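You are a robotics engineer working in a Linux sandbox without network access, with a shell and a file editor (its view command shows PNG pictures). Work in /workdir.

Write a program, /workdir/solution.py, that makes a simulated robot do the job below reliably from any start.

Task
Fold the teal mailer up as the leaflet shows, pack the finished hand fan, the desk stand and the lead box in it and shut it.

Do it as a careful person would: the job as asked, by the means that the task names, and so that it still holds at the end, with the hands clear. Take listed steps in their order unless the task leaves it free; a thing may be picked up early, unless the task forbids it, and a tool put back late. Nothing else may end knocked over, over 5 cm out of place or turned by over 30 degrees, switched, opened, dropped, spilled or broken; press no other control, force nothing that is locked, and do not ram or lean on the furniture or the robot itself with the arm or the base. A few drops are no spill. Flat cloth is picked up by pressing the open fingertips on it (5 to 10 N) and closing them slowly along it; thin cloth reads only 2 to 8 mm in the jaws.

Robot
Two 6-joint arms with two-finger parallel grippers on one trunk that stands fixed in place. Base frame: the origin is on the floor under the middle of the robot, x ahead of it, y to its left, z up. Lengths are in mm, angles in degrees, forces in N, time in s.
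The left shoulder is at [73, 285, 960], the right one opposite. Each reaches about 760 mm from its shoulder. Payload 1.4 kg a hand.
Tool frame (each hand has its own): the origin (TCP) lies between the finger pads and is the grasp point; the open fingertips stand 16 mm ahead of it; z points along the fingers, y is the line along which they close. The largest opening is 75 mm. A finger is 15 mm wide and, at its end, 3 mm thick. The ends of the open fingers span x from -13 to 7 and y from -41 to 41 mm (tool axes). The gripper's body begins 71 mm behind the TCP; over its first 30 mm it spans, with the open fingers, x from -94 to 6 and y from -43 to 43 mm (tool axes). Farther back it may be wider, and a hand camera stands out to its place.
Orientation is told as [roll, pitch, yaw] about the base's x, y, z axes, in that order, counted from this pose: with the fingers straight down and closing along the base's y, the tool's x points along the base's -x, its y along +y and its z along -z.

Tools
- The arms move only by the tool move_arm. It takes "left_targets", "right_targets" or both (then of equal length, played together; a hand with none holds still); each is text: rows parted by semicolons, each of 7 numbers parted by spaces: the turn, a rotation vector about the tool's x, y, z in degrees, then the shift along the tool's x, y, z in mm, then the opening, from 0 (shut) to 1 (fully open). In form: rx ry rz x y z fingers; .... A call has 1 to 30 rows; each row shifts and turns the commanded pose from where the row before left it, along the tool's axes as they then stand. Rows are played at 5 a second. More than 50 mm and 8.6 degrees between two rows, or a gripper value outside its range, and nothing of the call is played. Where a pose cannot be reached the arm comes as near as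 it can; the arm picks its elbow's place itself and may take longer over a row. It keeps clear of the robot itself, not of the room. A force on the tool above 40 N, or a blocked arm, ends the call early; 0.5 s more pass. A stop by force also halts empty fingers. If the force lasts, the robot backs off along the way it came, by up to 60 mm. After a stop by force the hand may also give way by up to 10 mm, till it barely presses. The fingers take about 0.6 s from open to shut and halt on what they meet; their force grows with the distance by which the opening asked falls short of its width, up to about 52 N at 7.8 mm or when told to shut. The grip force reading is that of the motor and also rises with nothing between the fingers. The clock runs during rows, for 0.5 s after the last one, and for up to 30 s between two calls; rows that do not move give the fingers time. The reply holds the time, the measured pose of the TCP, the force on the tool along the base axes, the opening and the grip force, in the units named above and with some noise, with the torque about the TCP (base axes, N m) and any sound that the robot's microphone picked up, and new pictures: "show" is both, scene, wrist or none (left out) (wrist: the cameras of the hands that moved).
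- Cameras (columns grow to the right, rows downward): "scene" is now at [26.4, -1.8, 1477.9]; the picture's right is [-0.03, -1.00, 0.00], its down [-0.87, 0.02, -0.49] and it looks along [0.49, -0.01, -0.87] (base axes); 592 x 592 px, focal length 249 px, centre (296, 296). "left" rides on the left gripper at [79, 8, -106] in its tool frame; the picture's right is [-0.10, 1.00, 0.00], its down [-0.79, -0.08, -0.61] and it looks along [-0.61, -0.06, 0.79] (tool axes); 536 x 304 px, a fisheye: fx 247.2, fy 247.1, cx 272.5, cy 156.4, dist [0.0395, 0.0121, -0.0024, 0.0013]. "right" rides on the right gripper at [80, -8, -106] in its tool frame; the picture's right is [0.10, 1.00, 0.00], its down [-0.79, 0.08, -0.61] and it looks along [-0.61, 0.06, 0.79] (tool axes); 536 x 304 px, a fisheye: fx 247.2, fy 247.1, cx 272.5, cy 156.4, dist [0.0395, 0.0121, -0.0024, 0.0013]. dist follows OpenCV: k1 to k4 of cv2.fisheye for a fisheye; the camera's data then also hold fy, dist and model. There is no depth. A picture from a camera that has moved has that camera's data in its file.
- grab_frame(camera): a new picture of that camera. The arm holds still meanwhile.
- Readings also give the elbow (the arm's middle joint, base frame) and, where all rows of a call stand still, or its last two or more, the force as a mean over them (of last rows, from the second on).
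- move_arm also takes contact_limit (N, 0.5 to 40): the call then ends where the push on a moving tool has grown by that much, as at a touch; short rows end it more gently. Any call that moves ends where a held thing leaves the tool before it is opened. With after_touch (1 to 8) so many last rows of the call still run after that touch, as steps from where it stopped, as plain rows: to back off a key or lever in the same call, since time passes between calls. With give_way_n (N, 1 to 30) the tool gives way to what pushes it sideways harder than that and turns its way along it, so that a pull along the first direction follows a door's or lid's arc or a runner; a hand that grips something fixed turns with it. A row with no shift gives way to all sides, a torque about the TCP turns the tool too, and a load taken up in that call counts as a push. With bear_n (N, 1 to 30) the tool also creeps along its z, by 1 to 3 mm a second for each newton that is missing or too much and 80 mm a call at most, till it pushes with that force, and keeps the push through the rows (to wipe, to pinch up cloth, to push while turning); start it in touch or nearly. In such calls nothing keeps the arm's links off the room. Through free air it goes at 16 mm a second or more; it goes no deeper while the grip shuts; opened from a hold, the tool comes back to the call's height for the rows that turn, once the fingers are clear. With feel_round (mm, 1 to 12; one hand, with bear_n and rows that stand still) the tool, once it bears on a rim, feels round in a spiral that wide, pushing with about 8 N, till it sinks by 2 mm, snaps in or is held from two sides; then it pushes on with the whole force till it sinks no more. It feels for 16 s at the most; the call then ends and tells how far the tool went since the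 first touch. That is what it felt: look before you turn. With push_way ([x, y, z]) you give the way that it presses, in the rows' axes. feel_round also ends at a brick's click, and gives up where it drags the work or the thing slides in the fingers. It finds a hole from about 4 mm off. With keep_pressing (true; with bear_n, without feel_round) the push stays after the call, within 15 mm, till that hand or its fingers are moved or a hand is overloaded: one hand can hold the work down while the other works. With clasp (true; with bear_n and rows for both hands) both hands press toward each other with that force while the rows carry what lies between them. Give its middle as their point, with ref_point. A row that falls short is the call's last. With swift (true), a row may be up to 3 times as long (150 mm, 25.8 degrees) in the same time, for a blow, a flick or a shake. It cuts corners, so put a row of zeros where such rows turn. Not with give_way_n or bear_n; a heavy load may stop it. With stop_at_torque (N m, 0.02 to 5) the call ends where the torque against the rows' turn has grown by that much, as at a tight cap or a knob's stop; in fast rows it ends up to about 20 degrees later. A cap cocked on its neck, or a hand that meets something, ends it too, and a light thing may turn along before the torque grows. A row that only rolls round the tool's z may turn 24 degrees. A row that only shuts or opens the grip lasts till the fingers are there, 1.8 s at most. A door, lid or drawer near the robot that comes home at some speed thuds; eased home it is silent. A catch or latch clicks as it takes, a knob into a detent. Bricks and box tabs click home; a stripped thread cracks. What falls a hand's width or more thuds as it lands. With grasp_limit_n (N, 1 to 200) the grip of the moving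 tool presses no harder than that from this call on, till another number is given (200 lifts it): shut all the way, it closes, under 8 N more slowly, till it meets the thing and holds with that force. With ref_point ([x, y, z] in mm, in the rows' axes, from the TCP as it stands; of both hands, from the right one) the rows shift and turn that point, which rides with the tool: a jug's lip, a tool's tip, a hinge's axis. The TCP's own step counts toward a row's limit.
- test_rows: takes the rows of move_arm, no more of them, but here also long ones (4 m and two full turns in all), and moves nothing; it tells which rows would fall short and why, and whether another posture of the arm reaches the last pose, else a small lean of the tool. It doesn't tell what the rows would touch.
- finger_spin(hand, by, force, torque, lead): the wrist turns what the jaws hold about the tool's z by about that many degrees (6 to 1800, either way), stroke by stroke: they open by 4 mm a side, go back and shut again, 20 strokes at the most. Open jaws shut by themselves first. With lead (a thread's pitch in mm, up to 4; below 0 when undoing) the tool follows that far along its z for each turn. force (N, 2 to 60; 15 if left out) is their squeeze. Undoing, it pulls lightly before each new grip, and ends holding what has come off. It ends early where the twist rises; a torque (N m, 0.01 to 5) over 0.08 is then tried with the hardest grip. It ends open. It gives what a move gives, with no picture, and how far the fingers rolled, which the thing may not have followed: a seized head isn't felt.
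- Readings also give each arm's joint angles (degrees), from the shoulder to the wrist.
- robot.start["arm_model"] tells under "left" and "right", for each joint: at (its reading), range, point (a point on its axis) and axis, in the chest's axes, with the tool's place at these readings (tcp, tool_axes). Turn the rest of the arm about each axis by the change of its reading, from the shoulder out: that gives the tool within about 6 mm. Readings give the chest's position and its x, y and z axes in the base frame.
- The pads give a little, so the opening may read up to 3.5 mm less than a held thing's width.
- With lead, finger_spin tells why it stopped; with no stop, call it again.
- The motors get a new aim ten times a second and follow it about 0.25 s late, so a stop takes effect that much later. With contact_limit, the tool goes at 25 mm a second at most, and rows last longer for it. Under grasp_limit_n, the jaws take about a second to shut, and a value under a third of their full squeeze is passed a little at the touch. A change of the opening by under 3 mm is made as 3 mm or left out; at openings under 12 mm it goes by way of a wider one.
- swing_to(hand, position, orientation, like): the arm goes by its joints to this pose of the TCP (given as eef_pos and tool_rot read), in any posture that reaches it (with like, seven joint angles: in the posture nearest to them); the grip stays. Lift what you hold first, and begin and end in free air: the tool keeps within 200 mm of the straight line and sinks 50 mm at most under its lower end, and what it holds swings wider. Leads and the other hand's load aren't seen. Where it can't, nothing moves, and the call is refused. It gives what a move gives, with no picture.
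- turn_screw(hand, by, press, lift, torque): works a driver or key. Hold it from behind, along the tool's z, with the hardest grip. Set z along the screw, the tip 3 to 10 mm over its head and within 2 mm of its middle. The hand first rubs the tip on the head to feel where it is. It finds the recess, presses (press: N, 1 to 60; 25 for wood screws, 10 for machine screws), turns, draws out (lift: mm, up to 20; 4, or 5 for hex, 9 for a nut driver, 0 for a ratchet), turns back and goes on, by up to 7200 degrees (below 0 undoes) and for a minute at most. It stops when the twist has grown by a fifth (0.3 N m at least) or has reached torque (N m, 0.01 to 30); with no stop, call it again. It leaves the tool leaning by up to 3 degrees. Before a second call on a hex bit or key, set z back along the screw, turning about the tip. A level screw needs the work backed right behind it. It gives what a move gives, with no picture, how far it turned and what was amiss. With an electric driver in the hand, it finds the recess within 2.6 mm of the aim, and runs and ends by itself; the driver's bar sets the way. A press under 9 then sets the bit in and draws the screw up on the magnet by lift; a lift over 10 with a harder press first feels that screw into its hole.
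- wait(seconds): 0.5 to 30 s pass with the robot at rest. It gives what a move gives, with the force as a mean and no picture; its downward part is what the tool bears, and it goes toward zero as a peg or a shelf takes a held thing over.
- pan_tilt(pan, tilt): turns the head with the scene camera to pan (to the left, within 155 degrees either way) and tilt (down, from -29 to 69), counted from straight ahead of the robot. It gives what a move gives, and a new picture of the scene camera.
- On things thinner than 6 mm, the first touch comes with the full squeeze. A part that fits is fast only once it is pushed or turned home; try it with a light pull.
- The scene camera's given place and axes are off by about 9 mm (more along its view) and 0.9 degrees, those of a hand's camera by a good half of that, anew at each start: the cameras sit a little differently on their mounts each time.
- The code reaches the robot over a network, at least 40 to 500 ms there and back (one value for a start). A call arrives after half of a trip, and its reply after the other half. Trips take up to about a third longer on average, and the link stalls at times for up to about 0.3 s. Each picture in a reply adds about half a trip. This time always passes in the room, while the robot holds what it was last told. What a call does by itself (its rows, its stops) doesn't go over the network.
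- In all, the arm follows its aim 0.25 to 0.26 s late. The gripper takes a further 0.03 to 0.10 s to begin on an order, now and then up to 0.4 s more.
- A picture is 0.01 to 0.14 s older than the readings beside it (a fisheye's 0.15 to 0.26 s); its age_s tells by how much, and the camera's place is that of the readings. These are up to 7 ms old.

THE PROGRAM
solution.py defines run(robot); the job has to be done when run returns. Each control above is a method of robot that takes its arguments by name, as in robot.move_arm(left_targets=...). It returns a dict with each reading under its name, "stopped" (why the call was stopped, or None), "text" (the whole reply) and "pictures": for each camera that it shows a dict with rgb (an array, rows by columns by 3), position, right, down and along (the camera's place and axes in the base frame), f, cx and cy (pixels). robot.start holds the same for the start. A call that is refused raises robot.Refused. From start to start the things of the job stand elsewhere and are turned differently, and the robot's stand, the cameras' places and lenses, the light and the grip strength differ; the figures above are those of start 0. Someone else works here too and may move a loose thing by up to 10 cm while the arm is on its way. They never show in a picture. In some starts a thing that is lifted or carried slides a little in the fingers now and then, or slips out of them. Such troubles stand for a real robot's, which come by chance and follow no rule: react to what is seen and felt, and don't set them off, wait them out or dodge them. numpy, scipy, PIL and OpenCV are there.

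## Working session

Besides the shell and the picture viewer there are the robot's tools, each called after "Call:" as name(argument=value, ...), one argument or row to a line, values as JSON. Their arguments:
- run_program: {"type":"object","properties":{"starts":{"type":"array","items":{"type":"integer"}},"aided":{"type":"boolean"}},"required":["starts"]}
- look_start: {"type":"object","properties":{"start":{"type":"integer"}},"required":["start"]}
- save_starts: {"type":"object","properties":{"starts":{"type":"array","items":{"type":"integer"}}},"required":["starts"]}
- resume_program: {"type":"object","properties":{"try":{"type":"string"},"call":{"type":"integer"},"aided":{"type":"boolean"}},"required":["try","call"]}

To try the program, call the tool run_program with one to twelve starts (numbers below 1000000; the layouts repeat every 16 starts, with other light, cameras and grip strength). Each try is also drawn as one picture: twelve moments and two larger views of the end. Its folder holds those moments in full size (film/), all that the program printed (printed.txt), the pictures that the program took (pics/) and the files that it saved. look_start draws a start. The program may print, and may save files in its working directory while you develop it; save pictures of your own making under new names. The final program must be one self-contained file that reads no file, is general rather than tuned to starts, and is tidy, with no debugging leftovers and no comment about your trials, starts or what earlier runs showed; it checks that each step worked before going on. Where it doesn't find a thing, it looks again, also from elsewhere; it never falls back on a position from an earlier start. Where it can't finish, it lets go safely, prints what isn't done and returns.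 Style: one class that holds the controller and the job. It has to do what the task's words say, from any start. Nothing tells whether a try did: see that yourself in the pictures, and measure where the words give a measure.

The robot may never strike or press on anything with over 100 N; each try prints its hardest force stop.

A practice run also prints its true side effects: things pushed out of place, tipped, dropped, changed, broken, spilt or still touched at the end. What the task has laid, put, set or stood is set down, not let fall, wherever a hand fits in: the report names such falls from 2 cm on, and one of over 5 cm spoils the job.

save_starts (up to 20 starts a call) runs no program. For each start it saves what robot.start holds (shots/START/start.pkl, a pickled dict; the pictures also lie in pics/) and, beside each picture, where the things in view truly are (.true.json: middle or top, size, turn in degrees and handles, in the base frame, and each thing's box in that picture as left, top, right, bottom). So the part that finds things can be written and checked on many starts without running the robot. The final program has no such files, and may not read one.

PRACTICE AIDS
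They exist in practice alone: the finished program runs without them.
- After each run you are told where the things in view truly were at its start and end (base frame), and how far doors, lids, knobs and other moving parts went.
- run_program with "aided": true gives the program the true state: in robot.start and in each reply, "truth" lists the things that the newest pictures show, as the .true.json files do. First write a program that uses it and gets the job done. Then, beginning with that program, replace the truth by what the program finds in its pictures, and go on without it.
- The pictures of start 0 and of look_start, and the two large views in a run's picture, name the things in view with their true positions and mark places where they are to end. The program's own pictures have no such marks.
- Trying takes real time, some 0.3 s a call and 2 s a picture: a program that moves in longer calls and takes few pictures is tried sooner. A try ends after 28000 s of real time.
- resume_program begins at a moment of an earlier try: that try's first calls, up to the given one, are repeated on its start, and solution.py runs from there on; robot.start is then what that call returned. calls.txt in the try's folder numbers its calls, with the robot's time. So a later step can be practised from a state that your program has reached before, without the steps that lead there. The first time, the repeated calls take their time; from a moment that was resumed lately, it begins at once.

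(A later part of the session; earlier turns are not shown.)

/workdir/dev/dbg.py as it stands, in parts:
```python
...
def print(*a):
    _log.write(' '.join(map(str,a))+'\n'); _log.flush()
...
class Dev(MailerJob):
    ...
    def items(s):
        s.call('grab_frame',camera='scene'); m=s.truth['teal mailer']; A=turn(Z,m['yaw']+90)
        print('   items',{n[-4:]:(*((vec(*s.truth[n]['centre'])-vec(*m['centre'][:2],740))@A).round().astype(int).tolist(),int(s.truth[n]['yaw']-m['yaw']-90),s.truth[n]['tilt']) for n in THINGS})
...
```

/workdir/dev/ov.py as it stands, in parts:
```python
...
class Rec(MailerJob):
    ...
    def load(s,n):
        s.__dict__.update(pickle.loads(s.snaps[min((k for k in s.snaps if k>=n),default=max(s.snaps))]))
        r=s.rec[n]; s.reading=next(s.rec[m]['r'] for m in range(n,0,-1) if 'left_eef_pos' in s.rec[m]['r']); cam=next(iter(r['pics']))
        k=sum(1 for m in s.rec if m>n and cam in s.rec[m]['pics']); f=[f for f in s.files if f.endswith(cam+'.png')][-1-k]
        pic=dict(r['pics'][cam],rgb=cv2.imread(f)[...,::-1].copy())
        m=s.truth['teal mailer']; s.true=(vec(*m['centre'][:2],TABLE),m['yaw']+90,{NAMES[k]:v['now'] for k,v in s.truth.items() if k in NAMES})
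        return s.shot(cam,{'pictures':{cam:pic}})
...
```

View /workdir/start0/pics/000_scene.png

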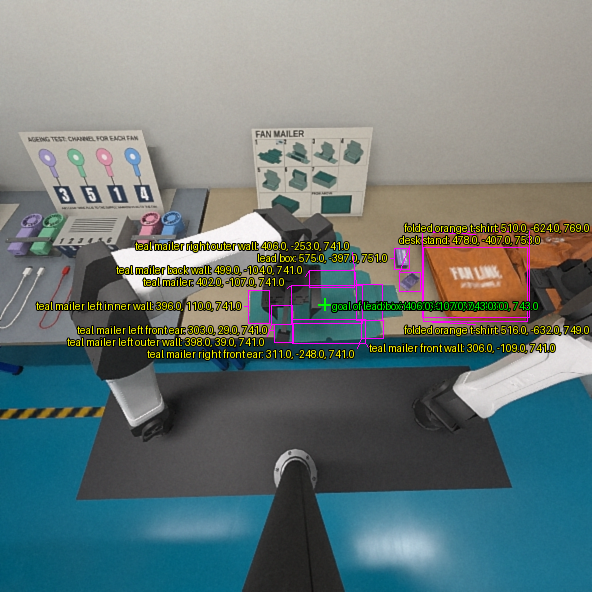

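```bash
cd /workdir; python3 -c "
import pickle
L=pickle.load(open('dev/layouts.pkl','rb'))
for n in range(16): print(n,L[n])
" | cut -c1-330; cat dev/ov.py | head -40; cat dev/sheet.py; cat shots/0/pics/*scene*.true.json | python3 -c "
import json,sys
for t in json.load(sys.stdin): print({k:v for k,v in t.items() if k!='box'})" | cut -c1-200 | head -40
```

```text
0 {'o': array([ 402., -107.]), 'yaw': 2.0, 'items': {'finished hand fan': ([641.0, 224.0, 762.0], [175.0, 70.0, 44.0], 95.0), 'desk stand': ([478.0, -407.0, 753.0], [68.0, 38.0, 26.0], -51.0), 'lead box': ([575.0, -397.0, 751.0], [75.0, 36.0, 22.0], 175.0)}}
1 {'o': array([417.,  -3.]), 'yaw': 25.0, 'items': {'finished hand fan': ([507.0, 414.0, 762.0], [175.0, 70.0, 44.0], 165.0), 'desk stand': ([375.0, -258.0, 753.0], [68.0, 38.0, 26.0], -84.0), 'lead box': ([651.0, -118.0, 751.0], [75.0, 36.0, 22.0], 3.0)}}
2 {'o': array([329.,  -9.]), 'yaw': 21.0, 'items': {'finished hand fan': ([342.0, 334.0, 762.0], [175.0, 70.0, 44.0], -59.0), 'desk stand': ([599.0, -308.0, 753.0], [68.0, 38.0, 26.0], -109.0), 'lead box': ([393.0, -351.0, 751.0], [75.0, 36.0, 22.0], -92.0)}}
3 {'o': array([350.,  96.]), 'yaw': -28.0, 'items': {'finished hand fan': ([426.0, 397.0, 762.0], [175.0, 70.0, 44.0], -12.0), 'desk stand': ([368.0, -256.0, 753.0], [68.0, 38.0, 26.0], 163.0), 'lead box': ([623.0, -174.0, 751.0], [75.0, 36.0, 22.0], 146.0)}}
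4 {'o': array([324.,  43.]), 'yaw': -4.0, 'items': {'finished hand fan': ([546.0, 307.0, 762.0], [175.0, 70.0, 44.0], 34.0), 'desk stand': ([421.0, -282.0, 753.0], [68.0, 38.0, 26.0], 1.0), 'lead box': ([651.0, -131.0, 751.0], [75.0, 36.0, 22.0], -96.0)}}
5 {'o': array([382.,  16.]), 'yaw': 6.0, 'items': {'finished hand fan': ([464.0, 368.0, 762.0], [175.0, 70.0, 44.0], 22.0), 'desk stand': ([654.0, -219.0, 753.0], [68.0, 38.0, 26.0], -115.0), 'lead box': ([561.0, -212.0, 751.0], [75.0, 36.0, 22.0], -129.0)}}
6 {'o': array([269., -25.]), 'yaw': 0.0, 'items': {'finished hand fan': ([524.0, 239.0, 762.0], [175.0, 70.0, 44.0], -140.0), 'desk stand': ([234.0, -331.0, 753.0], [68.0, 38.0, 26.0], -5.0), 'lead box': ([334.0, -342.0, 751.0], [75.0, 36.0, 22.0], 40.0)}}
7 {'o': array([418.,  53.]), 'yaw': -19.0, 'items': {'finished hand fan': ([584.0, 278.0, 762.0], [175.0, 70.0, 44.0], 148.0), 'desk stand': ([567.0, -212.0, 753.0], [68.0, 38.0, 26.0], 3.0), 'lead box': ([363.0, -275.0, 751.0], [75.0, 36.0, 22.0], 17.0)}}
8 {'o': array([316.,  75.]), 'yaw': -14.0, 'items': {'finished hand fan': ([578.0, 304.0, 762.0], [175.0, 70.0, 44.0], -161.0), 'desk stand': ([557.0, -233.0, 753.0], [68.0, 38.0, 26.0], 45.0), 'lead box': ([379.0, -192.0, 751.0], [75.0, 36.0, 22.0], 150.0)}}
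9 {'o': array([369.,  54.]), 'yaw': 23.0, 'items': {'finished hand fan': ([542.0, 347.0, 762.0], [175.0, 70.0, 44.0], 111.0), 'desk stand': ([287.0, -256.0, 753.0], [68.0, 38.0, 26.0], 124.0), 'lead box': ([595.0, -168.0, 751.0], [75.0, 36.0, 22.0], 179.0)}}
10 {'o': array([395., 107.]), 'yaw': -10.0, 'items': {'finished hand fan': ([456.0, 464.0, 762.0], [175.0, 70.0, 44.0], -155.0), 'desk stand': ([418.0, -201.0, 753.0], [68.0, 38.0, 26.0], -65.0), 'lead box': ([625.0, -131.0, 751.0], [75.0, 36.0, 22.0], 55.0)}}
11 {'o': array([356., -35.]), 'yaw': 20.0, 'items': {'finished hand fan': ([655.0, 382.0, 762.0], [175.0, 70.0, 44.0], 68.0), 'desk stand': ([266.0, -300.0, 753.0], [68.0, 38.0, 26.0], -37.0), 'lead box': ([560.0, -206.0, 751.0], [75.0, 36.0, 22.0], 32.0)}}
12 {'o': array([390., -35.]), 'yaw': 30.0, 'items': {'finished hand fan': ([712.0, 297.0, 762.0], [175.0, 70.0, 44.0], 38.0), 'desk stand': ([319.0, -350.0, 753.0], [68.0, 38.0, 26.0], 114.0), 'lead box': ([567.0, -337.0, 751.0], [75.0, 36.0, 22.0], -130.0)}}
13 {'o': array([353., 143.]), 'yaw': 11.0, 'items': {'finished hand fan': ([528.0, 488.0, 762.0], [175.0, 70.0, 44.0], 8.0), 'desk stand': ([396.0, -185.0, 753.0], [68.0, 38.0, 26.0], -11.0), 'lead box': ([501.0, -160.0, 751.0], [75.0, 36.0, 22.0], 47.0)}}
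14 {'o': array([298., -44.]), 'yaw': 28.0, 'items': {'finished hand fan': ([479.0, 287.0, 762.0], [175.0, 70.0, 44.0], 12.0), 'desk stand': ([414.0, -341.0, 753.0], [68.0, 38.0, 26.0], 155.0), 'lead box': ([528.0, -286.0, 751.0], [75.0, 36.0, 22.0], 22.0)}}
15 {'o': array([362., -72.]), 'yaw': 0.0, 'items': {'finished hand fan': ([521.0, 265.0, 762.0], [175.0, 70.0, 44.0], -39.0), 'desk stand': ([258.0, -361.0, 753.0], [68.0, 38.0, 26.0], -4.0), 'lead box': ([552.0, -306.0, 751.0], [75.0, 36.0, 22.0], 95.0)}}
# ov.py RUN call,call.. : true box drawn over the pictures of those calls, with the calibrated camera
exec(open('/workdir/dev/sim.py').read())
import os
NAMES={'front wall':'fw','back wall':'bw','lid':'lid','tuck flap':'tf'}
for h in HANDS:
    for n,k in (('front ear','fe'),('back ear','be'),('outer wall','ow'),('wall top','wt'),('inner wall','iw'),('lid wing','lw')): NAMES[f'{h} {n}']=h[0]+k
class Rec(MailerJob):
    def __init__(s,run):
        s.run=sorted(glob.glob(f'/workdir/runs/{int(run):03d}_*'))[0] if str(run).isdigit() else '/workdir/runs/'+run
        d=pickle.load(open(s.run+'/rec.pkl','rb')); s.rec={r['n']:r for r in d['rec']}; s.snaps=d['snaps']
        s.files=sorted(glob.glob(s.run+'/pics/*.png'),key=lambda f:int(os.path.basename(f).split('_')[0]))
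        s.meta=[json.load(open(f[:-4]+'.json')) for f in s.files]
    def debug(s,*a): print(*a)
    def load(s,n):
        s.__dict__.update(pickle.loads(s.snaps[min((k for k in s.snaps if k>=n),default=max(s.snaps))]))
        r=s.rec[n]; s.reading=next(s.rec[m]['r'] for m in range(n,0,-1) if 'left_eef_pos' in s.rec[m]['r']); cam=next(iter(r['pics']))
        k=sum(1 for m in s.rec if m>n and cam in s.rec[m]['pics']); f=[f for f in s.files if f.endswith(cam+'.png')][-1-k]
        pic=dict(r['pics'][cam],rgb=cv2.imread(f)[...,::-1].copy())
        m=s.truth['teal mailer']; s.true=(vec(*m['centre'][:2],TABLE),m['yaw']+90,{NAMES[k]:v['now'] for k,v in s.truth.items() if k in NAMES})
        return s.shot(cam,{'pictures':{cam:pic}})
def drawbox(pic,origin,yaw,a,k=2,view=None,im=None,col=(0,255,255)):
    if im is None: im=cv2.resize((255*(pic['rgb'][...,::-1]/255.)**0.7).astype(np.uint8),None,fx=k,fy=k,interpolation=cv2.INTER_CUBIC)
    for n,v in panels(a).items():
        v=(v[:len(v)//2]+v[len(v)//2:])/2@turn(Z,yaw).T+origin
        for p,q in zip(v,np.roll(v,1,0)):
            P=np.linspace(p,q,int(np.linalg.norm(p-q)/3)+2); V=view or pic['view']; P=P[(P-V[0])@V[1][:,2]>5]
            for u in project(pic,*V,P)*k: cv2.circle(im,(int(u[0]),int(u[1])),0,col,-1)
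    return im
if __name__=='__main__':
    s=Rec(sys.argv[1]); ims=[]
    for n in map(int,sys.argv[2].split(',')):
        pic=s.load(n); k=1.3 if pic['name']!='scene' else 3
        im=drawbox(pic,*s.true,k=k); ims.append(cv2.rotate(im,cv2.ROTATE_180) if pic['name']!='scene' else im[600:1100,600:1250])
    while len(ims)%2: ims.append(ims[0]*0)
    cv2.imwrite('/workdir/view/a.png',np.vstack([np.hstack(ims[i:i+2]) for i in range(0,len(ims),2)]))
import cv2,numpy as np,glob,sys,os
# sheet.py run cam first last [x0 y0 x1 y1 scale] 
run=sorted(glob.glob(f'/workdir/runs/{int(sys.argv[1]):03d}_*'))[0]; cam=sys.argv[2]
sel=sys.argv[3]
fs=sorted(glob.glob(f'{run}/pics/*_{cam}.png'),key=lambda f:int(os.path.basename(f).split('_')[0]))
num=lambda f:int(os.path.basename(f).split('_')[0])
if ':' in sel:
    a,b,*st=map(int,sel.split(':')); fs=[f for f in fs if a<=num(f)<=b][::st[0] if st else 1]
else:
    fs=[f for f in fs if num(f) in map(int,sel.split(','))]
crop=list(map(float,sys.argv[4:9])) if len(sys.argv)>4 else None
ims=[]
for f in fs:
    im=cv2.imread(f)
    if 'scene' not in f: im=cv2.rotate(im,cv2.ROTATE_180)
    if crop:
        x0,y0,x1,y1=map(int,crop[:4]); im=cv2.resize(im[y0:y1,x0:x1],None,fx=crop[4],fy=crop[4],interpolation=cv2.INTER_CUBIC)
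    im=(255*(im/255.)**0.8).astype(np.uint8)
    cv2.putText(im,os.path.basename(f)[:-4],(3,14),0,0.5,(0,255,255),1); ims.append(im)
n=max(1,min(len(ims),1400//ims[0].shape[1]))
while len(ims)%n: ims.append(ims[0]*0)
out=np.vstack([np.hstack(ims[i:i+n]) for i in range(0,len(ims),n)])
cv2.imwrite('/workdir/view/'+os.environ.get('O','a')+'.png',out); print(len(fs),out.shape)Traceback (most recent call last):
  File "<string>", line 3, in <module>
    for t in json.load(sys.stdin): print({k:v for k,v in t.items() if k!='box'})
                                                         ^^^^^^^
AttributeError: 'str' object has no attribute 'items'
```

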